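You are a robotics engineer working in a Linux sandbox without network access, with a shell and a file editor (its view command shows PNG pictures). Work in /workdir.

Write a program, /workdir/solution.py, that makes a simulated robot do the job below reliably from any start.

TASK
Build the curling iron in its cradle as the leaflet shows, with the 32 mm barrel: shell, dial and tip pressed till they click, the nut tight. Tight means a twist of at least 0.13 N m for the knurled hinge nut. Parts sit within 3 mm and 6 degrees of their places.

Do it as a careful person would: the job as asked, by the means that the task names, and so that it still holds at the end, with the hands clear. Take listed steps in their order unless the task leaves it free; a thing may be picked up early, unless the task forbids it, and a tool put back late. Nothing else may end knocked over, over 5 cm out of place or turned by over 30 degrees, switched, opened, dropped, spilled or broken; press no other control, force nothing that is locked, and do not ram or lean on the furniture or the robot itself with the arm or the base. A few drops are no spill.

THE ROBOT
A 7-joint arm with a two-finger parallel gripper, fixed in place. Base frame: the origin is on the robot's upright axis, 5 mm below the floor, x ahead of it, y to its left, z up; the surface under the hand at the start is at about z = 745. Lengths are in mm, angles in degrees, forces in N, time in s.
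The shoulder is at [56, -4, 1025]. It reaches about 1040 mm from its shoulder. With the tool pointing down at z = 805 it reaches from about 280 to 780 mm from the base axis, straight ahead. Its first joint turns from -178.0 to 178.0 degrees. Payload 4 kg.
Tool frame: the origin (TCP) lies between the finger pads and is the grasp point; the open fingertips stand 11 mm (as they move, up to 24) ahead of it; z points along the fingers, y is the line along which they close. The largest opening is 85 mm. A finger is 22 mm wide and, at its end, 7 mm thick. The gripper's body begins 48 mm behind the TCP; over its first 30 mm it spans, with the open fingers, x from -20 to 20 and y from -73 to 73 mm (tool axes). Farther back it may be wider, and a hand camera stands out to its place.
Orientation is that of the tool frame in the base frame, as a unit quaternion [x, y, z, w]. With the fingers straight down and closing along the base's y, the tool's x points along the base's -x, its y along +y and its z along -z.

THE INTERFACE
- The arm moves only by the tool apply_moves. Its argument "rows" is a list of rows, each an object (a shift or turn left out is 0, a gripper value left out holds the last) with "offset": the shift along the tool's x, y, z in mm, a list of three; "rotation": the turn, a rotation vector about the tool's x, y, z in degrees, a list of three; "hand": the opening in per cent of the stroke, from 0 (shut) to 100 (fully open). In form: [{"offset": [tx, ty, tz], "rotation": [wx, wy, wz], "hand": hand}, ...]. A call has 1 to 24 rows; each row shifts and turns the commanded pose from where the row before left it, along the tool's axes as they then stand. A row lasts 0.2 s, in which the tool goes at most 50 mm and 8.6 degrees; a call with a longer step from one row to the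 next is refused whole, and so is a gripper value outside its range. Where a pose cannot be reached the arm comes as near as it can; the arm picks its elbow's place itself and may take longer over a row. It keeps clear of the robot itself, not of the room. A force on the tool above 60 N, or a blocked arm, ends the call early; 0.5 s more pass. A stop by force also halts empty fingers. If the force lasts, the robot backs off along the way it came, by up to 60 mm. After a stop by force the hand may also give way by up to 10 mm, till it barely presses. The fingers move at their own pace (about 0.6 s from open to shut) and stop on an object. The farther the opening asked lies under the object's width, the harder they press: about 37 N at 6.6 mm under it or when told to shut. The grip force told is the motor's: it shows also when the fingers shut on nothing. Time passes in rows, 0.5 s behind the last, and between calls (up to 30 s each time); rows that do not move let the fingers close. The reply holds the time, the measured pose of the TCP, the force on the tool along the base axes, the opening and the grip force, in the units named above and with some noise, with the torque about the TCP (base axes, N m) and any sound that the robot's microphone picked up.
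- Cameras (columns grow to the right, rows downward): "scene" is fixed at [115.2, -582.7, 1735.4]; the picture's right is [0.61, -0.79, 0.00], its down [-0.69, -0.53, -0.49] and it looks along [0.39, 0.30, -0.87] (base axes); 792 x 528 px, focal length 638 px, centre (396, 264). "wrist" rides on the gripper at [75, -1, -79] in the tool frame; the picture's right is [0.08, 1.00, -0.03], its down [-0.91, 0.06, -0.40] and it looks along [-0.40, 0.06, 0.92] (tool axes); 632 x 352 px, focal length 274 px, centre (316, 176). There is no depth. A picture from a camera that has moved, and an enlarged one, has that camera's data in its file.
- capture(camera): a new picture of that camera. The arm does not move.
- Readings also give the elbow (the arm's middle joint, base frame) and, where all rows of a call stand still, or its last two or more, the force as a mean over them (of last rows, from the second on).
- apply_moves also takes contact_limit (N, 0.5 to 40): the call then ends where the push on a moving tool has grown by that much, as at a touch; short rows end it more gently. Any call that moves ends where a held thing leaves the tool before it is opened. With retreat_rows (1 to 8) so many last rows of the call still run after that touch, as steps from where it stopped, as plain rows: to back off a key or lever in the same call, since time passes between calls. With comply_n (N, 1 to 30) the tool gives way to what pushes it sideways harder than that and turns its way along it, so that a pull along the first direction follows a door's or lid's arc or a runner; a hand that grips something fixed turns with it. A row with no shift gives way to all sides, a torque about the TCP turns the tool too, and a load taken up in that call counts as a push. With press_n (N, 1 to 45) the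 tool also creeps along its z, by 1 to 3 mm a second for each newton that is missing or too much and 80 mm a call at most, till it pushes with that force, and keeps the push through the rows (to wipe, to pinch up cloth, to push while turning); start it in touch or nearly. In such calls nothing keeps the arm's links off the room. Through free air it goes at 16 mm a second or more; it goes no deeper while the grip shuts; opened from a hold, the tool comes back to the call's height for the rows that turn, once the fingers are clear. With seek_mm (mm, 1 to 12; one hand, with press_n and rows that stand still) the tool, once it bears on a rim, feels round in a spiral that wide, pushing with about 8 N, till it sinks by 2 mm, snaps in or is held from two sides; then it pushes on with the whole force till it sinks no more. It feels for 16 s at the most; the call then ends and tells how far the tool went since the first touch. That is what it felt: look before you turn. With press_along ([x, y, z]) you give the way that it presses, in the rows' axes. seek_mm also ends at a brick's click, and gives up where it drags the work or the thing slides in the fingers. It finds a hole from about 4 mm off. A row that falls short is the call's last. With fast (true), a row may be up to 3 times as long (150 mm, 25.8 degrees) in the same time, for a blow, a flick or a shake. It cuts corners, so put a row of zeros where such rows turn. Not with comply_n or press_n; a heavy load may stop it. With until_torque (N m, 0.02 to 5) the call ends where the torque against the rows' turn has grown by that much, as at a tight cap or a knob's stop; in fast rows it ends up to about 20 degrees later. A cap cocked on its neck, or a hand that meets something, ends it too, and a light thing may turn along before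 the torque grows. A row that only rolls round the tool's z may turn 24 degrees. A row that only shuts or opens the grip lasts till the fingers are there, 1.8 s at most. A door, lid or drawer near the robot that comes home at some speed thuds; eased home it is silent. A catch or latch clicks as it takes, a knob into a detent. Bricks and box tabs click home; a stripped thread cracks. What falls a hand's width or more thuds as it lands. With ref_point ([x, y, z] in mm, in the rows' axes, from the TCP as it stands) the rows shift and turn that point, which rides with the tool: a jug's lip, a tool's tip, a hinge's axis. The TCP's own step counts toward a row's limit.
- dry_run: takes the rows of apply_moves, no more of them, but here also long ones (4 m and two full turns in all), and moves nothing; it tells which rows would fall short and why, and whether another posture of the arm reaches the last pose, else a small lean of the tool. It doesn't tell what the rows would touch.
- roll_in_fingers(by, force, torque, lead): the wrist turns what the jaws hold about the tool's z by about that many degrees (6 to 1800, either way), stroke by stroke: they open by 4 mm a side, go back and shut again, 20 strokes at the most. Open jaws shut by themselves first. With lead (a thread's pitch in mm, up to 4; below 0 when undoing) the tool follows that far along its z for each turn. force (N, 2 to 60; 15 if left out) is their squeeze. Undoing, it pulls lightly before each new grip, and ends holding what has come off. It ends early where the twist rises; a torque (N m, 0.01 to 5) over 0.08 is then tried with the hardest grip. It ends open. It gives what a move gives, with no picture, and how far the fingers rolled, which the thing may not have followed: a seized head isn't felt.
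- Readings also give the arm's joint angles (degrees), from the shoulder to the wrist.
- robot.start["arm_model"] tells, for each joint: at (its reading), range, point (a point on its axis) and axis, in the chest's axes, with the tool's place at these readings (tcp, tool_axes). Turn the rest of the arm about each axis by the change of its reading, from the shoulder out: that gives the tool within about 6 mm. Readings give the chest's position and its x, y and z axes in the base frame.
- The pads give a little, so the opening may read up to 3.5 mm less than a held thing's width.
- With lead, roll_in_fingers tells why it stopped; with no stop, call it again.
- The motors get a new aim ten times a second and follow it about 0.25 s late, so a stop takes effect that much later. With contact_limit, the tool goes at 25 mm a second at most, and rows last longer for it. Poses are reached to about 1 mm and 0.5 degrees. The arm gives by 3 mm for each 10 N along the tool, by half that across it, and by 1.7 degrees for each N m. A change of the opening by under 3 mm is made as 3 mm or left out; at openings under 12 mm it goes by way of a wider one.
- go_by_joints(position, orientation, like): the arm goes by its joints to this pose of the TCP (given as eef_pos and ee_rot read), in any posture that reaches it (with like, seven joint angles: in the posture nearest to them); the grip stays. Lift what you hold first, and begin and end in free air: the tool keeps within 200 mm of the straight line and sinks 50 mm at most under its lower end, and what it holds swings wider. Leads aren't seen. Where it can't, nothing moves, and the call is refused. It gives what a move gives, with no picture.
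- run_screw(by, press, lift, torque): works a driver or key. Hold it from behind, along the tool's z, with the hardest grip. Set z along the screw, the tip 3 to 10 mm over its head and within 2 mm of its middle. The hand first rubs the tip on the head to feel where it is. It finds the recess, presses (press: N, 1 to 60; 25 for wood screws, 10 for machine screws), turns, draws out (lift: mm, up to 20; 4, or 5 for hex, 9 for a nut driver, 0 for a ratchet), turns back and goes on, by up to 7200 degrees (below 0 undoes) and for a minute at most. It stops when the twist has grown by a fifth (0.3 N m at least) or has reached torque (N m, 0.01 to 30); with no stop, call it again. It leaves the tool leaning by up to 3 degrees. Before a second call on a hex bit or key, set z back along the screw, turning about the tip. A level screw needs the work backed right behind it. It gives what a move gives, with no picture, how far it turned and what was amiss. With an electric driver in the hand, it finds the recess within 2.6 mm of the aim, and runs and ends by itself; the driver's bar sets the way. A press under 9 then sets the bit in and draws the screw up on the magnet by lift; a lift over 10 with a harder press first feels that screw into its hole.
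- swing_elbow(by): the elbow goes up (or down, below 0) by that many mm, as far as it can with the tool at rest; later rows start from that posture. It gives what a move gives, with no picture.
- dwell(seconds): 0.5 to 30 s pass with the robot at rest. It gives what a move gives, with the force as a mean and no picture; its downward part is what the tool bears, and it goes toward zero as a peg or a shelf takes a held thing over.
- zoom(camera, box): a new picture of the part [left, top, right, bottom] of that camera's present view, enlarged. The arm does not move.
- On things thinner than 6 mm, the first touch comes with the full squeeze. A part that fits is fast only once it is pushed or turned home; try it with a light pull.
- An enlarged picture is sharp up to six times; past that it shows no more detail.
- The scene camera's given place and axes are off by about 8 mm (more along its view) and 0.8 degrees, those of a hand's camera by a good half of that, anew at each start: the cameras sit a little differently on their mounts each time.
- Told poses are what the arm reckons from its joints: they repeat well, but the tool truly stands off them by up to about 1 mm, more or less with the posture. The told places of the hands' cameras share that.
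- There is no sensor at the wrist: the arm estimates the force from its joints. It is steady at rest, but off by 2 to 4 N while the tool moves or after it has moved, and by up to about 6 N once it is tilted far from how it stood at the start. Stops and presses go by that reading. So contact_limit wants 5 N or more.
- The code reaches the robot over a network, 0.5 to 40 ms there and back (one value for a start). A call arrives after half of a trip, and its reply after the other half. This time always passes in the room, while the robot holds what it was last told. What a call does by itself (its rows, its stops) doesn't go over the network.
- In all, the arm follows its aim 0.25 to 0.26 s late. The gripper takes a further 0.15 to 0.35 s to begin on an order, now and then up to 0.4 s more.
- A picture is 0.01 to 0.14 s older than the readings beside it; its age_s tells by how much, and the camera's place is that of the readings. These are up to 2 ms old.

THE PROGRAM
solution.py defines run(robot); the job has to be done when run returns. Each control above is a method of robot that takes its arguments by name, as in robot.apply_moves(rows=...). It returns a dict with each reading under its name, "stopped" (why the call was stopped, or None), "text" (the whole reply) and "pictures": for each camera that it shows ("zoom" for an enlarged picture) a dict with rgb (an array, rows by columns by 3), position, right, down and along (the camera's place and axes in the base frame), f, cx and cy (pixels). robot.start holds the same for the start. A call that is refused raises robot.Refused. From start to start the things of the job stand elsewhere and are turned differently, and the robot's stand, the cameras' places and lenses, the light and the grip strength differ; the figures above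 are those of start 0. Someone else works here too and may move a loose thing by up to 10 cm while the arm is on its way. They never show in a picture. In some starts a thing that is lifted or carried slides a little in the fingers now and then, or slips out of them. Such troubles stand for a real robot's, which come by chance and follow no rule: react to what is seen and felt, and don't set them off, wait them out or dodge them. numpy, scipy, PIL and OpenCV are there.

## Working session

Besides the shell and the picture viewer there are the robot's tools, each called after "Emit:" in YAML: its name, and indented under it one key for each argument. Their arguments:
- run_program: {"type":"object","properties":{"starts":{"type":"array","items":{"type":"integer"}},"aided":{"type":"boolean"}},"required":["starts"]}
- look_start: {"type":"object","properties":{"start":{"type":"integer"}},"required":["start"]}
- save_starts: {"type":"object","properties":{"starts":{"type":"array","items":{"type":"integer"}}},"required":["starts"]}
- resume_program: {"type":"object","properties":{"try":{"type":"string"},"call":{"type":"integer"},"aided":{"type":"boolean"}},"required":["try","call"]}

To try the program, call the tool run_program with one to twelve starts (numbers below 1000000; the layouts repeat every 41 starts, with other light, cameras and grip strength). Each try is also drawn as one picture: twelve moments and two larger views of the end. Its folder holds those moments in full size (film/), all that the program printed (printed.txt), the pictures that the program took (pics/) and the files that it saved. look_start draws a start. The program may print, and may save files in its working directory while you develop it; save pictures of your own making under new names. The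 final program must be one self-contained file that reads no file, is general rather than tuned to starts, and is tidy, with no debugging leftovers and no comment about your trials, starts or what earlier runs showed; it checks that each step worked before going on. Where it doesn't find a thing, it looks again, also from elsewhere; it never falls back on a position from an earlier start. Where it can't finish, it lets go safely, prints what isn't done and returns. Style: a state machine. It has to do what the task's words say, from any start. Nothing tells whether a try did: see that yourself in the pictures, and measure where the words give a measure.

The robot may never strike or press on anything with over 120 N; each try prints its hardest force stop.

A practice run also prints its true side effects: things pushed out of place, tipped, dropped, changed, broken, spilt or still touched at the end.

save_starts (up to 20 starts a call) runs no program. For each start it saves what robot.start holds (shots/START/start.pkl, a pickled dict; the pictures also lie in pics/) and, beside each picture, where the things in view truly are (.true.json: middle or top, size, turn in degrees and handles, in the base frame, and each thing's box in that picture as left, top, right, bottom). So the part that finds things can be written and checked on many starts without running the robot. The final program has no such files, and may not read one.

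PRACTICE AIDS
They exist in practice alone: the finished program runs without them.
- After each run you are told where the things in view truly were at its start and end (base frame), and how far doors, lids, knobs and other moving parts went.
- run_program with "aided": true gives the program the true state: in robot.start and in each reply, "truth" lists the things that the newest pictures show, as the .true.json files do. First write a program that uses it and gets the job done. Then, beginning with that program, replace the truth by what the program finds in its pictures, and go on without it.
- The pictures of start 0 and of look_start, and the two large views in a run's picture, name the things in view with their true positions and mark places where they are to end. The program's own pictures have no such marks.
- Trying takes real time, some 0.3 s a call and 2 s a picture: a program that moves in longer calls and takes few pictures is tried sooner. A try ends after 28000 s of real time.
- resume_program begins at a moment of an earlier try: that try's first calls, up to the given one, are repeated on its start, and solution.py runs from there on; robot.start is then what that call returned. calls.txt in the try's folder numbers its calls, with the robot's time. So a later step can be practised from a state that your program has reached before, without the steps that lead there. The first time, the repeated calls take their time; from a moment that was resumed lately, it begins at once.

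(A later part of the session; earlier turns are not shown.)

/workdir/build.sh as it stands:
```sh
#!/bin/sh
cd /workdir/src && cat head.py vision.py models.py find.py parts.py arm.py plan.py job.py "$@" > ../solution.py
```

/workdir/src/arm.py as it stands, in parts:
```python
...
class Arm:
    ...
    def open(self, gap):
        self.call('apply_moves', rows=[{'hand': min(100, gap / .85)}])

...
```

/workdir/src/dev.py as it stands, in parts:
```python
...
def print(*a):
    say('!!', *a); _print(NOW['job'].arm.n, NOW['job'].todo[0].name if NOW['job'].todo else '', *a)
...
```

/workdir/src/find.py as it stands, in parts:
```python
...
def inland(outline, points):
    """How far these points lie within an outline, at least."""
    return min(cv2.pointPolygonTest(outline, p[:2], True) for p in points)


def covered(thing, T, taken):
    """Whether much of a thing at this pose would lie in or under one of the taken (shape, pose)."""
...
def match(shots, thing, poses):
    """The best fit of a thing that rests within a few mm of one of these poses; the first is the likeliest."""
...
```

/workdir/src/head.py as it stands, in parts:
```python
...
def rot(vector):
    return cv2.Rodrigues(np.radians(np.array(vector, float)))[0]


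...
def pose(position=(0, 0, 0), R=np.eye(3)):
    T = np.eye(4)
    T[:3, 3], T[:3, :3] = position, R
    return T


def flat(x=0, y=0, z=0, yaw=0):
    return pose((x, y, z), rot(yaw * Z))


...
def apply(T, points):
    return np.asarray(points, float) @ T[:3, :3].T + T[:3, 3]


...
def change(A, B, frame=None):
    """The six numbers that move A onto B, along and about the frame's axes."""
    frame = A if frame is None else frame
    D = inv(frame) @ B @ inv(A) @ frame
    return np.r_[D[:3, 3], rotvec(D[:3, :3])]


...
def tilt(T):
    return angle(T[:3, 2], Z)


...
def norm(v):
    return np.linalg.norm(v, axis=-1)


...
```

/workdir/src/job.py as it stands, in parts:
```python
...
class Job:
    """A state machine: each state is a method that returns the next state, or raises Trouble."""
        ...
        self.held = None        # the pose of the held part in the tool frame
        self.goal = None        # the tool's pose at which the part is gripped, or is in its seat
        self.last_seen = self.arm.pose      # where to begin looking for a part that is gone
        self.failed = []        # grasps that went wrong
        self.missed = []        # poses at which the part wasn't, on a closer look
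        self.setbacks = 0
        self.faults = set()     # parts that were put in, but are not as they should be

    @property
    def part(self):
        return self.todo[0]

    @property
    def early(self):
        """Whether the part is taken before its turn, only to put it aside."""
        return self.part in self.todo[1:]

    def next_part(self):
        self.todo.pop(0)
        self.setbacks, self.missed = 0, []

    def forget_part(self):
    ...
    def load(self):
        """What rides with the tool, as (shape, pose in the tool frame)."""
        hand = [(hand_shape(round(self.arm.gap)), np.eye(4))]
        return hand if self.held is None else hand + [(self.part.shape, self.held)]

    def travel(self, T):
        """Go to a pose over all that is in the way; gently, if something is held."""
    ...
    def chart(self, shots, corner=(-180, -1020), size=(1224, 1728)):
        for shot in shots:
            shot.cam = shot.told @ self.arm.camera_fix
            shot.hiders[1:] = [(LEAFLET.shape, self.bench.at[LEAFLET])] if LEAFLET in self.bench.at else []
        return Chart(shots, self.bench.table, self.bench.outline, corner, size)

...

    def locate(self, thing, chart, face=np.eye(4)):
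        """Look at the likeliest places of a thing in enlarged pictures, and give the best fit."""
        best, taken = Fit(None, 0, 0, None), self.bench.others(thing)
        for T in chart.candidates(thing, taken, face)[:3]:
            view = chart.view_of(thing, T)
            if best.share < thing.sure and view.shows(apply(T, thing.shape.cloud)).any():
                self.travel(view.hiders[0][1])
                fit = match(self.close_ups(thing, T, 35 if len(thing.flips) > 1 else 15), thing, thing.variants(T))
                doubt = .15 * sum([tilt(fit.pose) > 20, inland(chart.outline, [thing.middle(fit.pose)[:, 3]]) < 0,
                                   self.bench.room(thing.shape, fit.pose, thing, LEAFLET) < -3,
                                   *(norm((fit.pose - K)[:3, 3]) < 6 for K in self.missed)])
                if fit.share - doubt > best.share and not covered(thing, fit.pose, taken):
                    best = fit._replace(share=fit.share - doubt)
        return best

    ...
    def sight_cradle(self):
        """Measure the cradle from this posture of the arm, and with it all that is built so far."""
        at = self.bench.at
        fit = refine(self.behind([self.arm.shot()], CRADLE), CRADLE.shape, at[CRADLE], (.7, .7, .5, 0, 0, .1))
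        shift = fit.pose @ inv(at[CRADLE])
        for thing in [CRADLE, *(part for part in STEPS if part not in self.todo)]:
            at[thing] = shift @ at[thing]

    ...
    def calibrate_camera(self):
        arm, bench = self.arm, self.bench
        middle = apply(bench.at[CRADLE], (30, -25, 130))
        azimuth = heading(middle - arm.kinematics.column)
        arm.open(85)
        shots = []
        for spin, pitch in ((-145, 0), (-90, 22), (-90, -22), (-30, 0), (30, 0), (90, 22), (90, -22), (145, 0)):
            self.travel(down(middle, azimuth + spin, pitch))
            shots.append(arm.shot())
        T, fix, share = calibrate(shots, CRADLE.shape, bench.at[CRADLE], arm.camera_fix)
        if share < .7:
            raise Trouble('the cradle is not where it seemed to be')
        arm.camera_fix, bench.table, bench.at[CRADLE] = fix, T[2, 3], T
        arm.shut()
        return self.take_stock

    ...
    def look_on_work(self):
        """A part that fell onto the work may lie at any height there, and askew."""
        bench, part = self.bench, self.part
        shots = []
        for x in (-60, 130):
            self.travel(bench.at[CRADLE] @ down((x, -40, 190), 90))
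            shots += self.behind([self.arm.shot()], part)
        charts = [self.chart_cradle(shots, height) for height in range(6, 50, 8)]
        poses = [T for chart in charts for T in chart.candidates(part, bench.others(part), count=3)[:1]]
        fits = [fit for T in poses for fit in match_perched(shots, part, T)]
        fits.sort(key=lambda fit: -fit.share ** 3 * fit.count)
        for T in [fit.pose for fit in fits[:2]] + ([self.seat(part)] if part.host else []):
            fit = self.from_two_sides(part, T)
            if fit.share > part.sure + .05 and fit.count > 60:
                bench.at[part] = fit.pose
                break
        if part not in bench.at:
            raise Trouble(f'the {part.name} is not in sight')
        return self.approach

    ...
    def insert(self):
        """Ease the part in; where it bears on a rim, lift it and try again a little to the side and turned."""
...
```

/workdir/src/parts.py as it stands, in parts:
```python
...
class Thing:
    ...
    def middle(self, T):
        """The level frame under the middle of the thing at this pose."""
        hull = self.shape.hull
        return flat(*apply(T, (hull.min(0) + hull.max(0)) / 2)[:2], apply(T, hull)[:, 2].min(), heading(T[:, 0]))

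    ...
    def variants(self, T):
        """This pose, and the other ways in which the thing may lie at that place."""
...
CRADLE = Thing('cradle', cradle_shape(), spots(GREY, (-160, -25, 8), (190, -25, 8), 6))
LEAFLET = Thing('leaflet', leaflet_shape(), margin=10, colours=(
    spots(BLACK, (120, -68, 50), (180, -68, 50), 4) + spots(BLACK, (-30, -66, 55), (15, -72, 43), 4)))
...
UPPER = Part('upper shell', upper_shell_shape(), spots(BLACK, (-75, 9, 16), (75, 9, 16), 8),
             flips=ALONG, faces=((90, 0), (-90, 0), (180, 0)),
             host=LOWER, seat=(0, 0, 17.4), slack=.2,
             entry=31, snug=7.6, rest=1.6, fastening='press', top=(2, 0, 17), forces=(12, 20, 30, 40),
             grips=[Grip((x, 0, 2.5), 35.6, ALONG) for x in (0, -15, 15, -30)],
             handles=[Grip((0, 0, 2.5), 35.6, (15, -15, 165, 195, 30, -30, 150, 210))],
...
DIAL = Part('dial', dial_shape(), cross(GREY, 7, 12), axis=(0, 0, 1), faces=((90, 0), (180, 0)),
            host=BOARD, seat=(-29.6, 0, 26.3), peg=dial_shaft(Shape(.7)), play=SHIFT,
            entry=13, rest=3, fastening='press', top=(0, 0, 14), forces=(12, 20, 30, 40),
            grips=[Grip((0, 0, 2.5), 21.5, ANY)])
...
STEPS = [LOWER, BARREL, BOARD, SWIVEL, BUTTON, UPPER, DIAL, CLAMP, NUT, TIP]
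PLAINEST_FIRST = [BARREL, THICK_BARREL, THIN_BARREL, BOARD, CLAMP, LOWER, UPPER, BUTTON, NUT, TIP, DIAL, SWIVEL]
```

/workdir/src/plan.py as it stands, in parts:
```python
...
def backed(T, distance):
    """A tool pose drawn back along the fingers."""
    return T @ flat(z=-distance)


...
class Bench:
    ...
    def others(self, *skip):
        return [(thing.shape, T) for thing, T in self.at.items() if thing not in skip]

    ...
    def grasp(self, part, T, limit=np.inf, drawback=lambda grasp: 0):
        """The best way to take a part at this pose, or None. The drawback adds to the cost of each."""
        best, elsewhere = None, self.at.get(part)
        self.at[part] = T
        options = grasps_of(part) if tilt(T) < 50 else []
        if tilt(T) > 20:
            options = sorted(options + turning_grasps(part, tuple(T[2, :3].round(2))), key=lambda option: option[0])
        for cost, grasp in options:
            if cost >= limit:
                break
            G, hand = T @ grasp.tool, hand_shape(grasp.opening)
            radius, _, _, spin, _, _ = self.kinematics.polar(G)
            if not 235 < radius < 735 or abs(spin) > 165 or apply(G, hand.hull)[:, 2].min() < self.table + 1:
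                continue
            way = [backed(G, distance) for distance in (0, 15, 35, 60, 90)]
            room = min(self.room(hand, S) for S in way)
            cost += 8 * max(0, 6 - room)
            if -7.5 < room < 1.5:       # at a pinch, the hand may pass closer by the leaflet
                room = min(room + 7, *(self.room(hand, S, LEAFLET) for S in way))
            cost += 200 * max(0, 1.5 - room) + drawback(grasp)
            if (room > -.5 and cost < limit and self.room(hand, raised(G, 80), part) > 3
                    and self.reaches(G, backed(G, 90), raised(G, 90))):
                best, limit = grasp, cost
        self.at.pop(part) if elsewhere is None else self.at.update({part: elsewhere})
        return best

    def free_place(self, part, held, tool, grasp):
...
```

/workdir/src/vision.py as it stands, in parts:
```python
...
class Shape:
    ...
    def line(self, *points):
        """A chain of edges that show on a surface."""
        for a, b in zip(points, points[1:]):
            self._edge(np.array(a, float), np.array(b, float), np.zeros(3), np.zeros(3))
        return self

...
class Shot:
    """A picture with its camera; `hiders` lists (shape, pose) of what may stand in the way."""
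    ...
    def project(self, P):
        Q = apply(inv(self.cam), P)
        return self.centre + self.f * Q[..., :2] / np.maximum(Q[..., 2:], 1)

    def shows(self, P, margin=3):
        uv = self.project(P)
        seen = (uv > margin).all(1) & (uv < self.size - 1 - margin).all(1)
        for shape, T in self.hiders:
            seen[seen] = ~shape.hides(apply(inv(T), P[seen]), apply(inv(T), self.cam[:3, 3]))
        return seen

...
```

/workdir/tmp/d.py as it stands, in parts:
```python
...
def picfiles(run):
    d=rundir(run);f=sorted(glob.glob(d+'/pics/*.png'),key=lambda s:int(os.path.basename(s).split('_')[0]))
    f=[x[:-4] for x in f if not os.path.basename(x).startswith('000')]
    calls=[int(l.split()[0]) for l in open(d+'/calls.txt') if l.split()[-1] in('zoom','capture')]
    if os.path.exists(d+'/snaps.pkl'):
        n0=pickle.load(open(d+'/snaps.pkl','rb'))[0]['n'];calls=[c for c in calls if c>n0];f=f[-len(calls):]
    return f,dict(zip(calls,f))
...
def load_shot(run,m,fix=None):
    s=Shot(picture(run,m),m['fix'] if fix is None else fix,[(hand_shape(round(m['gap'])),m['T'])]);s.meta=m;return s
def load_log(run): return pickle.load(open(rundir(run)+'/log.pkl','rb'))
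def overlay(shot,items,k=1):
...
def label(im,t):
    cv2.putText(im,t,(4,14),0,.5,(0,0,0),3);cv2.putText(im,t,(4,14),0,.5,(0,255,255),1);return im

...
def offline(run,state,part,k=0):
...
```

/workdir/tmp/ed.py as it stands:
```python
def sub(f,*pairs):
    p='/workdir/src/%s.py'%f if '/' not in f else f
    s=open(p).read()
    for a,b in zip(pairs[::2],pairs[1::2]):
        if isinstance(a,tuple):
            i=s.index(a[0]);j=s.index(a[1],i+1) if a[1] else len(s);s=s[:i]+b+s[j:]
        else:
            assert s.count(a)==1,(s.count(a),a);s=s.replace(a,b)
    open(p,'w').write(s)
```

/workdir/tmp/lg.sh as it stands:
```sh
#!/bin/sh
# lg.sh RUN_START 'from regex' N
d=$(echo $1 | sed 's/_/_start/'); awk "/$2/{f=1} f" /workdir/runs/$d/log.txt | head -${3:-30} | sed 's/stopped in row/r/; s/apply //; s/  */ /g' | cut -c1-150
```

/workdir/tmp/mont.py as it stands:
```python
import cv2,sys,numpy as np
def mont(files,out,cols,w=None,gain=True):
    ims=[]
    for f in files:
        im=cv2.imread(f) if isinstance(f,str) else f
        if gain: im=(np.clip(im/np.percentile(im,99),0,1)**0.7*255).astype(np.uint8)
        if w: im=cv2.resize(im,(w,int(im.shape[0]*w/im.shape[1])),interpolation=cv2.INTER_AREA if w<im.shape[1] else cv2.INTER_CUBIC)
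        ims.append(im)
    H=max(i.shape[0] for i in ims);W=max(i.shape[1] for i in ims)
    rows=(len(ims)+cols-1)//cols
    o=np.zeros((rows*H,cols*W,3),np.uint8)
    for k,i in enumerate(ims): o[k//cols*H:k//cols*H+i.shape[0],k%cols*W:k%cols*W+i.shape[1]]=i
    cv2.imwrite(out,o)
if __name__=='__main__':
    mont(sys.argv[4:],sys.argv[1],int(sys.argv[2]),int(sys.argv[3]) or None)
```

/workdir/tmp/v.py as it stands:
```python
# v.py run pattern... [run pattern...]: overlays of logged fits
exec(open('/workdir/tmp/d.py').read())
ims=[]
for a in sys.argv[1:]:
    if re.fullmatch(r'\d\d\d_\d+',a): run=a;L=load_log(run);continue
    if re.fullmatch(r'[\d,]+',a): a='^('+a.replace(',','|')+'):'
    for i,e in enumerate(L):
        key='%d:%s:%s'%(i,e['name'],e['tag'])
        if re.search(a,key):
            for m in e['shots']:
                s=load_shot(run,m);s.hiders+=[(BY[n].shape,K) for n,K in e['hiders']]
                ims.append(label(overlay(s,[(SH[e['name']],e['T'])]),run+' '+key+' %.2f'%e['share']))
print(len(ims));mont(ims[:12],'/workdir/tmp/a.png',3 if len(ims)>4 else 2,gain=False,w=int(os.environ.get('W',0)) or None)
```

```bash
cd /workdir && tmp/lg.sh 098_414 'CALIBRATE' 24; cat > tmp/q80.py <<'E'
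exec(open('/workdir/tmp/d.py').read())
# match the dial in the final build's close-ups of 094_414
j=offline('098_414','take','dial');T=j.bench.at[DIAL];fix=j.arm.camera_fix
f,byc=picfiles('094_414');ims=[]
for c in byc:
    if 630<c<1126 and 'zoom' in byc[c]:
        p=json.load(open(byc[c]+'.json'));p['rgb']=cv2.imread(byc[c]+'.png')[...,::-1];s=Shot(p,fix)
        if s.shows(apply(T,DIAL.shape.hull)).all():
            a=match([s],DIAL,[T]);b=match([s],DIAL,DIAL.variants(DIAL.middle(T)))
            print(c,'%.2f %d'%(a.share,a.count),'%.2f %d tilt %.0f'%(b.share,b.count,tilt(b.pose)),'dist %.0f'%norm((s.cam-T)[:3,3]))
            im=overlay(s,[(DIAL.shape,a.pose)],2);u,v=np.int32(2*s.project(apply(T,(0,0,7))));im=np.pad(im,((200,200),(200,200),(0,0)))[v:v+400,u:u+400]
            ims.append(label(im,str(c)))
mont(ims[:8],'/workdir/tmp/a.png',4,gain=False)
E
python3 tmp/q80.py
```

```text
44 t828 cpu5 CALIBRATE_CAMERA lower shell 
 calib [ 339.05 -432.46 738.74 -130.8 ] [-1.17 -3.26 1.07 -0.16 -0.35 0.03] 0.88
73 t879 cpu12 TAKE_STOCK dial 
 #1 locate 38 mm barrel 2 0.94 [-0.34 -0.82 -0.21 -0. -0. 1.69]
 #2 locate 25 mm barrel 2 0.94 [-0.76 -0.31 -0.15 0. -0. -0.53]
 #3 locate clamp 2 0.83 [-0.1 -0.96 0.02 0. -0. -0.01]
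 #4 locate nut 1 0.99 [-0.25 1.33 -0.02 -0. 0. 0. ]
 #5 locate tip 1 0.92 [-1. -0.59 -0.04 -0. 0. 3.07]
 #6 locate dial 1 0.79 [ -8.72 -6.53 10.39 35.66 105.87 105.87]
 #7 locate dial 1 0.18 [ 3.31 0.12 -0. 0. -0. 0. ]
 #8 locate dial 1 0.46 [ 12.02 -2.21 10.4 58. -84.49 -84.49]
105 t930 cpu25 APPROACH dial 
 #9 sight dial 1 0.89 [-1.27 0. -0.86 0. 0.23 -0. ]
 #10 sight dial 1 0.87 [-0.72 0.01 -1.09 -0. 1.72 0. ]
114 t946 cpu26 TAKE dial polar [429. -74. 766. 129. -31. -25.] final False opening 35 width 20.8
 121 F [-2.36, 0.6, 3.55] gap 21.8 
122 t953 cpu26 SET_DOWN dial 
128 t967 cpu26 INSPECT dial 
128 t967 cpu26 APPROACH dial 
128 t967 cpu26 LOOK_FOR_PART dial 
 #11 locate dial 1 0.84 [-0.05 0.26 -0.02 -0. 0. 0. ]
144 t988 cpu27 APPROACH dial 
 #12 sight dial 1 0.88 [ 0.1 0.27 -0.07 -0. -0. 0. ]
150 t998 cpu28 APPROACH dial 
635 0.84 129 0.84 129 tilt 90 dist 473
636 0.84 129 0.84 129 tilt 90 dist 473
643 0.82 129 0.82 129 tilt 90 dist 473
644 0.81 129 0.81 129 tilt 90 dist 473
645 0.79 129 0.83 129 tilt 90 dist 473
646 0.84 129 0.84 129 tilt 90 dist 473
701 0.72 149 0.72 149 tilt 90 dist 458
712 0.68 149 0.71 149 tilt 90 dist 458
713 0.72 149 0.72 149 tilt 90 dist 458
719 0.72 149 0.72 149 tilt 90 dist 458
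720 0.74 149 0.74 149 tilt 90 dist 458
804 0.63 114 0.75 149 tilt 90 dist 490
805 0.55 114 0.72 149 tilt 90 dist 490
806 0.68 114 0.79 149 tilt 90 dist 490
814 0.62 114 0.73 150 tilt 90 dist 490
815 0.65 114 0.71 150 tilt 90 dist 490
871 0.70 118 0.70 118 tilt 90 dist 450
880 0.69 118 0.69 118 tilt 90 dist 450
891 0.66 118 0.66 118 tilt 90 dist 450
967 0.81 129 0.81 129 tilt 90 dist 536
976 0.81 129 0.81 129 tilt 90 dist 535
978 0.83 129 0.83 129 tilt 90 dist 535
1053 0.69 149 0.69 149 tilt 90 dist 458
1054 0.72 149 0.74 149 tilt 90 dist 458
1055 0.68 149 0.68 149 tilt 90 dist 458
1056 0.72 149 0.72 149 tilt 90 dist 458
1068 0.66 149 0.66 149 tilt 90 dist 458
1069 0.66 149 0.72 149 tilt 90 dist 458
1122 0.98 128 0.98 128 tilt 90 dist 212
1125 0.84 126 0.87 126 tilt 90 dist 160
```

View /workdir/tmp/a.png

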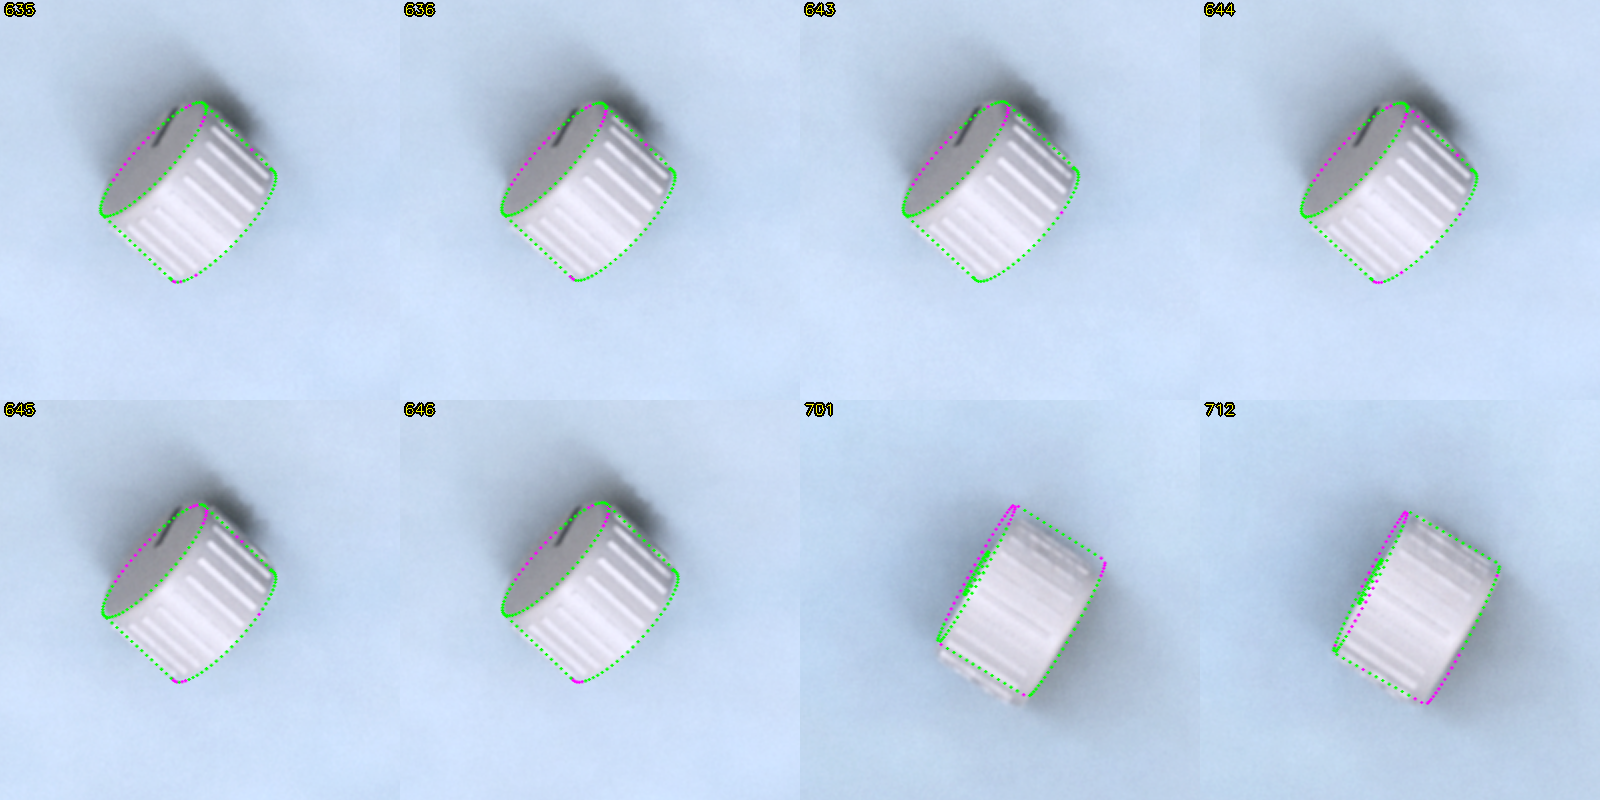

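```bash
cd /workdir && cat > tmp/e47.py <<'E'
import sys; sys.path.insert(0,'/workdir/tmp')
from ed import sub
sub('job',
"""    def next_part(self):""",
'''    @property
    def work(self):
        """The cradle, and all that is built in it so far."""
        return [CRADLE, *(part for part in STEPS if part not in self.todo)]

    def next_part(self):''',
"""        for thing in [CRADLE, *(part for part in STEPS if part not in self.todo)]:""",
"""        for thing in self.work:""",
"""    def locate(self, thing, chart, face=np.eye(4)):""",
'''    def doubt(self, thing, T, outline):
        """What speaks against a thing lying at this pose. One that seems tumbled may be a piece of something else."""
        bench = self.bench
        alone = {*PLAINEST_FIRST} <= {thing, *bench.at} and bench.room(thing.shape, T, thing) > 5
        room = bench.room(thing.shape, T, thing, LEAFLET)
        return .15 * sum([tilt(T) > 20 and not alone, inland(outline, [thing.middle(T)[:, 3]]) < 0,
                          room < -3, room < -7, *(norm((T - K)[:3, 3]) < 6 for K in self.missed)])

    def locate(self, thing, chart, face=np.eye(4)):''',
("                doubt = .15 * sum([tilt(fit.pose)", "        return best\n"),
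"""                share = fit.share - self.doubt(thing, fit.pose, chart.outline)
                if share > best.share and not covered(thing, fit.pose, taken):
                    best = fit._replace(share=share)
""",
"""        shots = []
        for x in (-60, 130):""",
"""        shots, loose = [], bench.others(part, *self.work)
        for x in (-60, 130):""",
"""and fit.count > 60:""", """and fit.count > 60 and not covered(part, fit.pose, loose):""")
E
python3 tmp/e47.py
cat > tmp/x27.py <<'E'

# practice only: lay the upper shell on its back first, let the job right it, and stop once it is carried
_stock, _take = Job.take_stock, Job.take
FLIPS = [0]
def take_stock(self):
    s = _stock(self); self.todo = [UPPER]; return s
def take(self):
    arm, bench = self.arm, self.bench
    if not self.grasp.final: return _take(self)
    print('upright after', FLIPS[0], 'flips; setbacks', self.setbacks)
    if FLIPS[0] >= 2: return None
    T = bench.at[UPPER] @ pose(17 * Z, rot(180 * X))
    grasp = bench.grasp(UPPER, T, limit=60)
    if not grasp:
        self.grasp = self.grasp._replace(final=False); self.setbacks += 1
        return _take(self)
    FLIPS[0] += 1; self.setbacks = 0
    arm.line(backed(self.goal, 90))
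    bench.at[UPPER], self.grasp, self.goal = T, grasp, T @ grasp.tool
    arm.open(grasp.opening); self.travel(backed(self.goal, 90)); arm.line(backed(self.goal, 35))
    return _take(self)
take.__name__ = 'take'
Job.take_stock, Job.take, Job.inspect, Job.drawback = take_stock, take, lambda self: self.approach, lambda self, g: 0
E
./build.sh dev.py ../tmp/x27.py; python3 -c "import solution"
```

```text
(no output)
```

Emit:
run_program:
  starts: [0,1,2,3,4,5]
  aided: true

```text
start 0: the program ran to its end; ended at 527 s after 336 calls; force stops 0; side effects: none; picture: runs/099_start0/film.png
truly, at the start (base frame, mm): lower handle shell middle [649.0, -542.0, 769.0], turned -119.0 degrees; medium barrel middle [582.0, 131.0, 761.0], turned 78.0 degrees; control board middle [417.0, -504.0, 763.0], turned -121.0 degrees; cord swivel middle [647.0, -274.0, 754.0], turned 130.0 degrees; power button middle [549.0, -446.0, 754.0], turned 54.0 degrees; iron clamp middle [392.0, -220.0, 758.0], turned -77.0 degrees; upper handle shell middle [498.0, -545.0, 753.0], turned -114.0 degrees; heat dial middle [640.0, 15.0, 752.0], turned 147.0 degrees; knurled hinge nut middle [487.0, 310.0, 752.0], turned 162.0 degrees; cool tip middle [453.0, 186.0, 760.0], turned -147.0 degrees; thin barrel middle [526.0, 175.0, 760.0], turned 82.0 degrees
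truly, at the end (base frame, mm): lower handle shell middle [649.0, -542.0, 769.0], turned -119.0 degrees; medium barrel middle [582.0, 131.0, 761.0], turned 78.0 degrees; control board middle [417.0, -504.0, 763.0], turned -121.0 degrees; cord swivel middle [647.0, -274.0, 754.0], turned 130.0 degrees; power button middle [549.0, -446.0, 754.0], turned 54.0 degrees; iron clamp middle [392.0, -220.0, 758.0], turned -77.0 degrees; upper handle shell middle [478.0, -50.0, 753.0], turned -94.0 degrees; heat dial middle [640.0, 15.0, 752.0], turned 147.0 degrees; knurled hinge nut middle [487.0, 310.0, 752.0], turned 162.0 degrees; cool tip middle [453.0, 186.0, 760.0], turned -147.0 degrees; thin barrel middle [526.0, 175.0, 760.0], turned 82.0 degrees; thick barrel middle [729.0, 180.0, 764.0], turned 119.0 degrees; leaflet middle [846.0, -236.0, 877.0], turned -104.0 degrees
126 upper shell upright after 0 flips; setbacks 0
249 upper shell upright after 1 flips; setbacks 1.5
336 upper shell upright after 2 flips; setbacks 1.0
336 upper shell Not done: upper shell.
cpu 67

start 1: the program ran to its end; ended at 528 s after 352 calls; force stops 0; side effects: none; picture: runs/099_start1/film.png
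truly, at the start (base frame, mm): lower handle shell middle [555.0, -524.0, 765.0], turned 100.0 degrees; medium barrel middle [517.0, 282.0, 757.0], turned 91.0 degrees; control board middle [397.0, -456.0, 758.0], turned 124.0 degrees; cord swivel middle [324.0, -371.0, 749.0], turned -83.0 degrees; power button middle [399.0, 121.0, 750.0], turned -108.0 degrees; iron clamp middle [377.0, -111.0, 754.0], turned 107.0 degrees; upper handle shell middle [725.0, -413.0, 749.0], turned -129.0 degrees; heat dial middle [377.0, 191.0, 747.0], turned -119.0 degrees; knurled hinge nut middle [444.0, -369.0, 747.0], turned 62.0 degrees; cool tip middle [341.0, 275.0, 756.0], turned -139.0 degrees
truly, at the end (base frame, mm): lower handle shell middle [555.0, -524.0, 765.0], turned 100.0 degrees; medium barrel middle [517.0, 282.0, 757.0], turned 91.0 degrees; control board middle [397.0, -456.0, 758.0], turned 124.0 degrees; cord swivel middle [324.0, -371.0, 749.0], turned -83.0 degrees; power button middle [399.0, 121.0, 750.0], turned -108.0 degrees; iron clamp middle [377.0, -111.0, 754.0], turned 107.0 degrees; upper handle shell middle [551.0, 441.0, 749.0], turned -170.0 degrees; heat dial middle [377.0, 191.0, 747.0], turned -119.0 degrees; knurled hinge nut middle [444.0, -369.0, 747.0], turned 62.0 degrees; cool tip middle [341.0, 275.0, 756.0], turned -139.0 degrees; thin barrel middle [430.0, 267.0, 755.0], turned 89.0 degrees; thick barrel middle [634.0, 270.0, 760.0], turned 60.0 degrees
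176 upper shell upright after 0 flips; setbacks 0.5
268 upper shell upright after 1 flips; setbacks 1.0
288 upper shell upright after 1 flips; setbacks 2.5
312 upper shell upright after 1 flips; setbacks 4.0
337 upper shell upright after 1 flips; setbacks 5.5
352 upper shell Not done: upper shell.
cpu 70

start 2: the program ran to its end; ended at 524 s after 318 calls; force stops 0; side effects: none; picture: runs/099_start2/film.png
truly, at the start (base frame, mm): lower handle shell middle [357.0, -253.0, 763.0], turned -27.0 degrees; medium barrel middle [485.0, 352.0, 755.0], turned 91.0 degrees; control board middle [376.0, -341.0, 756.0], turned -44.0 degrees; cord swivel middle [512.0, -389.0, 747.0], turned -114.0 degrees; power button middle [462.0, 499.0, 748.0], turned -158.0 degrees; iron clamp middle [307.0, 35.0, 752.0], turned -85.0 degrees; upper handle shell middle [376.0, -559.0, 747.0], turned -157.0 degrees; heat dial middle [439.0, 143.0, 745.0], turned -97.0 degrees; knurled hinge nut middle [588.0, -192.0, 745.0], turned -18.0 degrees; cool tip middle [348.0, 448.0, 754.0], turned -143.0 degrees
truly, at the end (base frame, mm): lower handle shell middle [357.0, -253.0, 763.0], turned -27.0 degrees; medium barrel middle [485.0, 352.0, 755.0], turned 91.0 degrees; control board middle [376.0, -341.0, 756.0], turned -44.0 degrees; cord swivel middle [512.0, -389.0, 747.0], turned -114.0 degrees; power button middle [462.0, 499.0, 748.0], turned -158.0 degrees; iron clamp middle [307.0, 35.0, 752.0], turned -85.0 degrees; upper handle shell middle [399.0, -532.0, 747.0], turned -153.0 degrees; heat dial middle [439.0, 143.0, 745.0], turned -97.0 degrees; knurled hinge nut middle [588.0, -192.0, 745.0], turned -18.0 degrees; cool tip middle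 [348.0, 448.0, 754.0], turned -143.0 degrees
137 upper shell upright after 0 flips; setbacks 0
228 upper shell upright after 1 flips; setbacks 1.0
318 upper shell upright after 2 flips; setbacks 1.0
318 upper shell Not done: upper shell.
cpu 59

start 3: the program ran to its end; ended at 543 s after 354 calls; force stops 0; side effects: none; picture: runs/099_start3/film.png
truly, at the start (base frame, mm): lower handle shell middle [355.0, -708.0, 757.0], turned -11.0 degrees; medium barrel middle [636.0, -7.0, 749.0], turned 49.0 degrees; control board middle [318.0, -511.0, 750.0], turned -2.0 degrees; cord swivel middle [415.0, -104.0, 741.0], turned -51.0 degrees; power button middle [136.0, -463.0, 742.0], turned 93.0 degrees; iron clamp middle [290.0, -321.0, 746.0], turned -112.0 degrees; upper handle shell middle [463.0, -563.0, 741.0], turned -149.0 degrees; heat dial middle [274.0, -211.0, 739.0], turned -101.0 degrees; knurled hinge nut middle [235.0, -502.0, 739.0], turned -24.0 degrees; cool tip middle [577.0, 169.0, 748.0], turned 156.0 degrees
truly, at the end (base frame, mm): lower handle shell middle [355.0, -708.0, 757.0], turned -11.0 degrees; medium barrel middle [636.0, -7.0, 749.0], turned 49.0 degrees; control board middle [318.0, -511.0, 750.0], turned -2.0 degrees; cord swivel middle [415.0, -104.0, 741.0], turned -51.0 degrees; power button middle [136.0, -463.0, 742.0], turned 93.0 degrees; iron clamp middle [290.0, -321.0, 746.0], turned -112.0 degrees; upper handle shell middle [608.0, -310.0, 741.0], turned -124.0 degrees; heat dial middle [274.0, -211.0, 739.0], turned -101.0 degrees; knurled hinge nut middle [235.0, -502.0, 739.0], turned -24.0 degrees; cool tip middle [577.0, 169.0, 748.0], turned 156.0 degrees; leaflet middle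 [762.0, -442.0, 865.0], turned -121.0 degrees; thick barrel middle [753.0, -36.0, 751.0], turned 79.0 degrees; thin barrel middle [600.0, 47.0, 747.0], turned 41.0 degrees
125 upper shell upright after 0 flips; setbacks 0
147 upper shell upright after 0 flips; setbacks 1.5
170 upper shell upright after 0 flips; setbacks 3.0
260 upper shell upright after 1 flips; setbacks 1.0
354 upper shell upright after 2 flips; setbacks 1.0
354 upper shell Not done: upper shell.
cpu 64

start 4: the program ran to its end; ended at 647 s after 436 calls; force stops 0; side effects: none; picture: runs/099_start4/film.png
truly, at the start (base frame, mm): lower handle shell middle [323.0, -603.0, 763.0], turned -107.0 degrees; medium barrel middle [516.0, -159.0, 755.0], turned 48.0 degrees; control board middle [190.0, -719.0, 756.0], turned 68.0 degrees; cord swivel middle [125.0, -641.0, 747.0], turned -130.0 degrees; power button middle [499.0, 23.0, 748.0], turned 180.0 degrees; iron clamp middle [164.0, -348.0, 752.0], turned 55.0 degrees; upper handle shell middle [226.0, -796.0, 747.0], turned -117.0 degrees; heat dial middle [86.0, -689.0, 746.0], turned -33.0 degrees; knurled hinge nut middle [237.0, -361.0, 746.0], turned 161.0 degrees; cool tip middle [362.0, -68.0, 754.0], turned 176.0 degrees
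truly, at the end (base frame, mm): lower handle shell middle [323.0, -603.0, 763.0], turned -107.0 degrees; medium barrel middle [516.0, -159.0, 755.0], turned 48.0 degrees; control board middle [190.0, -719.0, 756.0], turned 68.0 degrees; cord swivel middle [125.0, -641.0, 747.0], turned -130.0 degrees; power button middle [499.0, 23.0, 748.0], turned 180.0 degrees; iron clamp middle [164.0, -348.0, 752.0], turned 55.0 degrees; upper handle shell middle [-26.0, -661.0, 747.0], turned -47.0 degrees; heat dial middle [86.0, -689.0, 746.0], turned -33.0 degrees; knurled hinge nut middle [237.0, -361.0, 746.0], turned 161.0 degrees; cool tip middle [362.0, -68.0, 754.0], turned 176.0 degrees
156 upper shell upright after 0 flips; setbacks 0.5
247 upper shell upright after 1 flips; setbacks 1.0
294 upper shell approach: the upper shell is no longer where it was
320 upper shell approach: the upper shell is no longer where it was
346 upper shell approach: the upper shell is no longer where it was
372 upper shell approach: the upper shell is no longer where it was
436 upper shell upright after 2 flips; setbacks 5.0
436 upper shell Not done: upper shell.
cpu 85

start 5: the program ran to its end; ended at 499 s after 327 calls; force stops 0; side effects: none; picture: runs/099_start5/film.png
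truly, at the start (base frame, mm): lower handle shell middle [279.0, -845.0, 769.0], turned 38.0 degrees; medium barrel middle [534.0, -82.0, 762.0], turned 61.0 degrees; control board middle [110.0, -596.0, 763.0], turned -124.0 degrees; cord swivel middle [-12.0, -763.0, 754.0], turned 26.0 degrees; power button middle [383.0, -101.0, 754.0], turned -63.0 degrees; iron clamp middle [237.0, -378.0, 758.0], turned 76.0 degrees; upper handle shell middle [176.0, -684.0, 753.0], turned -165.0 degrees; heat dial middle [21.0, -549.0, 752.0], turned -152.0 degrees; knurled hinge nut middle [370.0, -194.0, 752.0], turned -9.0 degrees; cool tip middle [351.0, -5.0, 760.0], turned 169.0 degrees
truly, at the end (base frame, mm): lower handle shell middle [279.0, -845.0, 769.0], turned 38.0 degrees; medium barrel middle [534.0, -82.0, 762.0], turned 61.0 degrees; control board middle [110.0, -596.0, 763.0], turned -124.0 degrees; cord swivel middle [-12.0, -763.0, 754.0], turned 26.0 degrees; power button middle [383.0, -101.0, 754.0], turned -63.0 degrees; iron clamp middle [237.0, -378.0, 758.0], turned 76.0 degrees; upper handle shell middle [506.0, -402.0, 753.0], turned -122.0 degrees; heat dial middle [21.0, -549.0, 752.0], turned -152.0 degrees; knurled hinge nut middle [370.0, -194.0, 752.0], turned -9.0 degrees; cool tip middle [351.0, -5.0, 760.0], turned 169.0 degrees; leaflet middle [641.0, -498.0, 878.0], turned -129.0 degrees; thick barrel middle [646.0, -166.0, 764.0], turned 69.0 degrees; thin barrel middle [468.0, 7.0, 760.0], turned 80.0 degrees
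131 upper shell upright after 0 flips; setbacks 0
156 upper shell upright after 0 flips; setbacks 1.5
245 upper shell upright after 1 flips; setbacks 1.0
327 upper shell upright after 2 flips; setbacks 1.0
327 upper shell Not done: upper shell.
cpu 64
```

```bash
cd /workdir && tmp/lg.sh 099_4 'after 1 flips' 42; grep -h "sight upper" runs/099*/log.txt | awk '{printf "%s ", $6}'
```

```text
!! upright after 1 flips; setbacks 1.0
253 t389 cpu52 TAKE upper shell polar [590. -68. 762. -98. -50. 7.] final False opening 46 width 36.0
 259 F [-0.3, 0.84, 1.2] gap 36.0 
260 t397 cpu52 SET_DOWN upper shell 
267 t418 cpu53 APPROACH upper shell 
267 t418 cpu53 LOOK_FOR_PART upper shell 
 #23 locate upper shell 1 0.95 [ 3.31 -2.11 16.92 -180. 0.7 -0. ]
282 t438 cpu55 APPROACH upper shell 
 #24 sight upper shell 2 0.94 [-0.58 -0.88 -0.07 0. 0. 0.02]
 #25 sight upper shell 3 1.00 [-3.72 0.07 0.03 0. -0. 0.01]
!! approach: the upper shell is no longer where it was
294 t454 cpu57 RECOVER upper shell 
294 t454 cpu57 APPROACH upper shell 
294 t454 cpu57 LOOK_FOR_PART upper shell 
 #26 locate upper shell 1 0.97 [ 3.59 -1.95 16.93 -180. 0.63 -0. ]
308 t470 cpu60 APPROACH upper shell 
 #27 sight upper shell 2 0.94 [-1.07 -0.6 -0.05 -0. 0. -0. ]
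 #28 sight upper shell 3 1.00 [-3.82 -0.08 0.08 0. -0. 0.01]
!! approach: the upper shell is no longer where it was
320 t486 cpu62 RECOVER upper shell 
320 t486 cpu62 APPROACH upper shell 
320 t486 cpu62 LOOK_FOR_PART upper shell 
 #29 locate upper shell 1 0.98 [ -0.05 -1.94 16.84 -180. 0.78 -0. ]
 #30 locate upper shell 1 0.87 [ -3.86 -2.2 16.9 -180. 0.97 -0. ]
335 t503 cpu66 APPROACH upper shell 
 #31 sight upper shell 2 0.91 [-6.41 -0.64 -0.08 -0. -0. 0.02]
 #32 sight upper shell 3 0.89 [-3.49 0.25 -0.05 0. 0. -0. ]
!! approach: the upper shell is no longer where it was
346 t518 cpu67 RECOVER upper shell 
346 t518 cpu67 APPROACH upper shell 
346 t518 cpu67 LOOK_FOR_PART upper shell 
 #33 locate upper shell 1 0.96 [ -3.14 -1.86 16.91 -180. 0.49 -0. ]
 #34 locate upper shell 1 0.85 [ -0.11 -2.1 16.9 -180. 0.63 -0. ]
361 t536 cpu71 APPROACH upper shell 
 #35 sight upper shell 2 0.81 [-2.67 -0.85 -0.08 0. -0. 0. ]
 #36 sight upper shell 3 0.84 [-3.65 0.36 -0.01 -0. -0. 0. ]
!! approach: the upper shell is no longer where it was
372 t552 cpu73 RECOVER upper shell 
372 t552 cpu73 APPROACH upper shell 
372 t552 cpu73 LOOK_FOR_PART upper shell 
 #37 locate upper shell 1 0.98 [ 3.88 -1.91 16.88 -180. 0.56 -0. ]
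 #38 locate upper shell 1 0.89 [ -5.77 -2. 16.89 -180. 0.77 -0. ]
0.97 0.98 0.95 1.00 0.99 0.99 0.97 0.99 0.99 0.99 0.99 0.99 0.99 0.99 0.99 1.00 0.99 1.00 0.99 1.00 0.99 1.00 0.99 1.00 0.99 1.00 0.99 1.00 0.99 1.00 0.99 1.00 0.99 1.00 0.99 1.00 0.99 1.00 1.00 1.00 1.00 1.00 0.98 0.98 0.99 0.99 0.98 0.97 0.99 1.00 0.99 0.98 1.00 1.00 0.99 0.99 0.99 1.00 0.94 1.00 0.94 1.00 0.91 0.89 0.81 0.84 0.88 0.88 0.99 1.00 0.99 0.99 0.99 0.99 0.98 0.99 0.99 0.99 0.98 0.98 0.99 1.00 
```

```bash
cd /workdir && cat > tmp/q81.py <<'E'
exec(open('/workdir/tmp/d.py').read())
# rematch the upper shell from shifted starts: spread of the results along it
for run in sys.argv[1:]:
    out=[]
    for i,e in enumerate(load_log(run)):
        if e['name']=='upper shell' and e['tag'] in('sight',) and tilt(e['T'])>90:
            shots=[load_shot(run,m) for m in e['shots']]
            xs=[change(e['T'],match(shots,UPPER,[e['T']@flat(x,.7)]).pose)[0] for x in (-4.5,-2,0,2,4.5)]
            out.append('%d:%.1f'%(i,np.ptp(xs)))
    print(run,' '.join(out))
E
python3 tmp/q81.py 099_{0,1,2,3,4,5} 097_422
python3 - <<'E'
import sys; sys.path.insert(0,'/workdir/tmp')
from ed import sub
sub('models', "for y, z in side])\n    return s.ring", "for y, z in [(7.9, 0), *side]])\n    return s.ring")
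E
python3 tmp/q81.py 099_{0,1,2,3,4,5} 097_422; python3 tmp/v.py 099_4 24,25
```

```text
099_0 16:0.0 17:0.0 19:0.0 20:0.0 25:0.0 26:0.0
099_1 19:0.0 20:0.0
099_2 16:0.0 17:0.0 22:0.0 23:0.0
099_3 20:0.0 21:0.0 26:0.0 27:0.0
099_4 18:0.0 19:0.0 24:3.5 25:0.0 27:3.6 28:0.0 31:9.4 32:6.3 35:5.2 36:2.9 40:9.2 41:10.2
099_5 18:0.0 19:0.0 24:0.0 25:0.0
097_422 8:0.0 9:0.0 33:0.0 34:0.0
099_0 16:0.0 17:0.0 19:0.0 20:0.0 25:0.0 26:0.0
099_1 19:0.0 20:0.0
099_2 16:0.0 17:0.0 22:0.0 23:0.0
099_3 20:0.0 21:0.0 26:0.0 27:0.0
099_4 18:0.0 19:0.0 24:3.7 25:4.1 27:3.7 28:0.0 31:10.0 32:10.3 35:5.7 36:2.4 40:9.2 41:14.6
099_5 18:0.0 19:0.0 24:0.0 25:0.0
097_422 8:0.0 9:0.0 33:0.0 34:0.0
5
```

View /workdir/tmp/a.png

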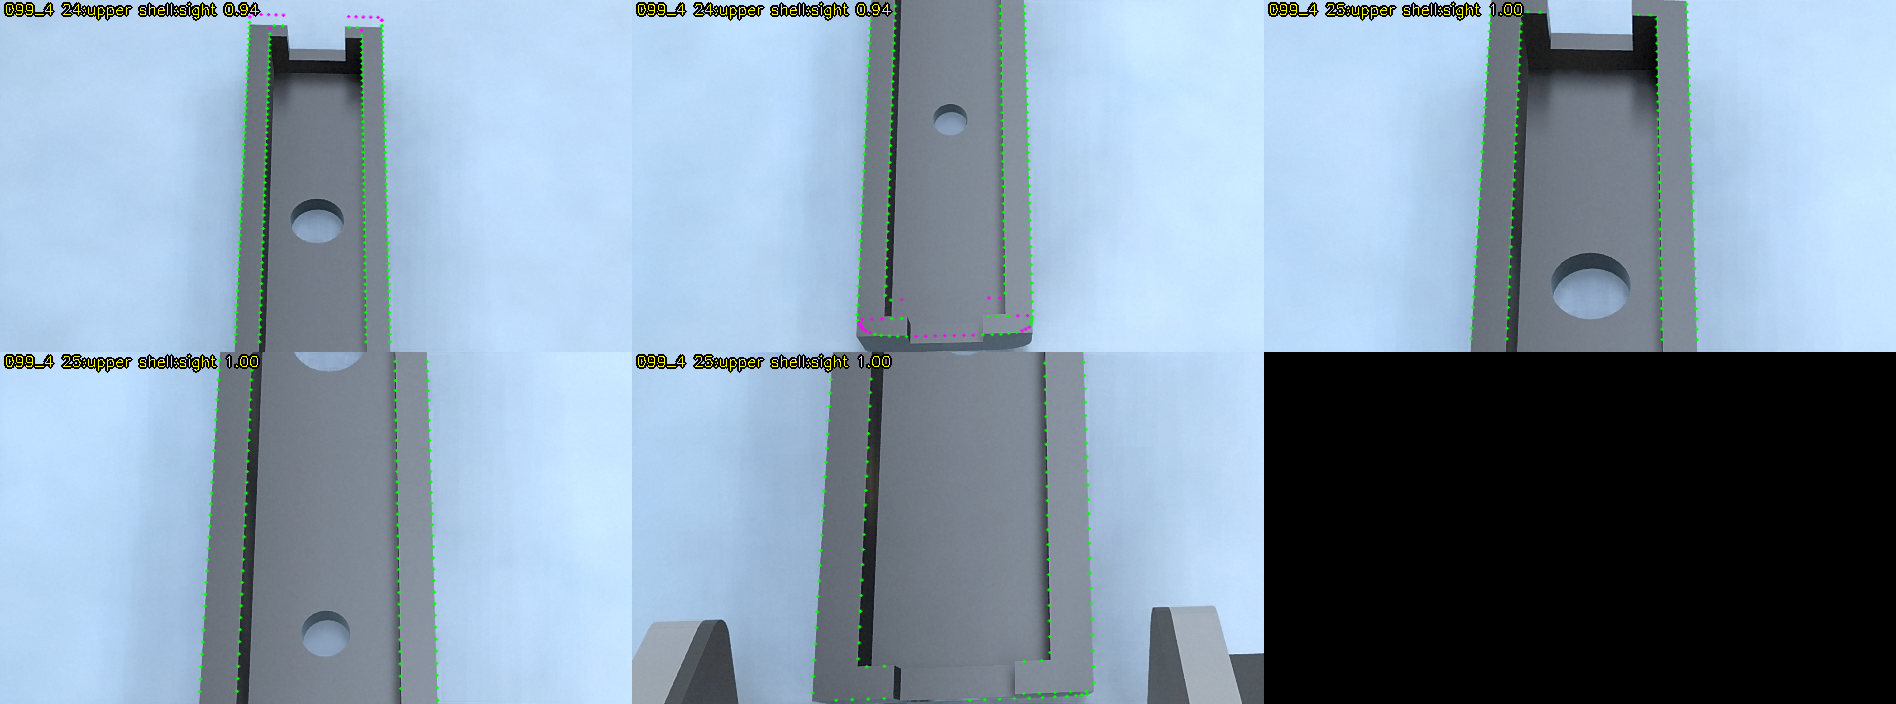

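```bash
cd /workdir && wc -l src/*.py && cat tmp/q81.py && cat build.sh
```

```text
   222 src/arm.py
    93 src/dev.py
   173 src/find.py
   100 src/head.py
   695 src/job.py
   149 src/models.py
   160 src/parts.py
   236 src/plan.py
   343 src/vision.py
  2171 total
exec(open('/workdir/tmp/d.py').read())
# rematch the upper shell from shifted starts: spread of the results along it
for run in sys.argv[1:]:
    out=[]
    for i,e in enumerate(load_log(run)):
        if e['name']=='upper shell' and e['tag'] in('sight',) and tilt(e['T'])>90:
            shots=[load_shot(run,m) for m in e['shots']]
            xs=[change(e['T'],match(shots,UPPER,[e['T']@flat(x,.7)]).pose)[0] for x in (-4.5,-2,0,2,4.5)]
            out.append('%d:%.1f'%(i,np.ptp(xs)))
    print(run,' '.join(out))
#!/bin/sh
cd /workdir/src && cat head.py vision.py models.py find.py parts.py arm.py plan.py job.py "$@" > ../solution.py
```

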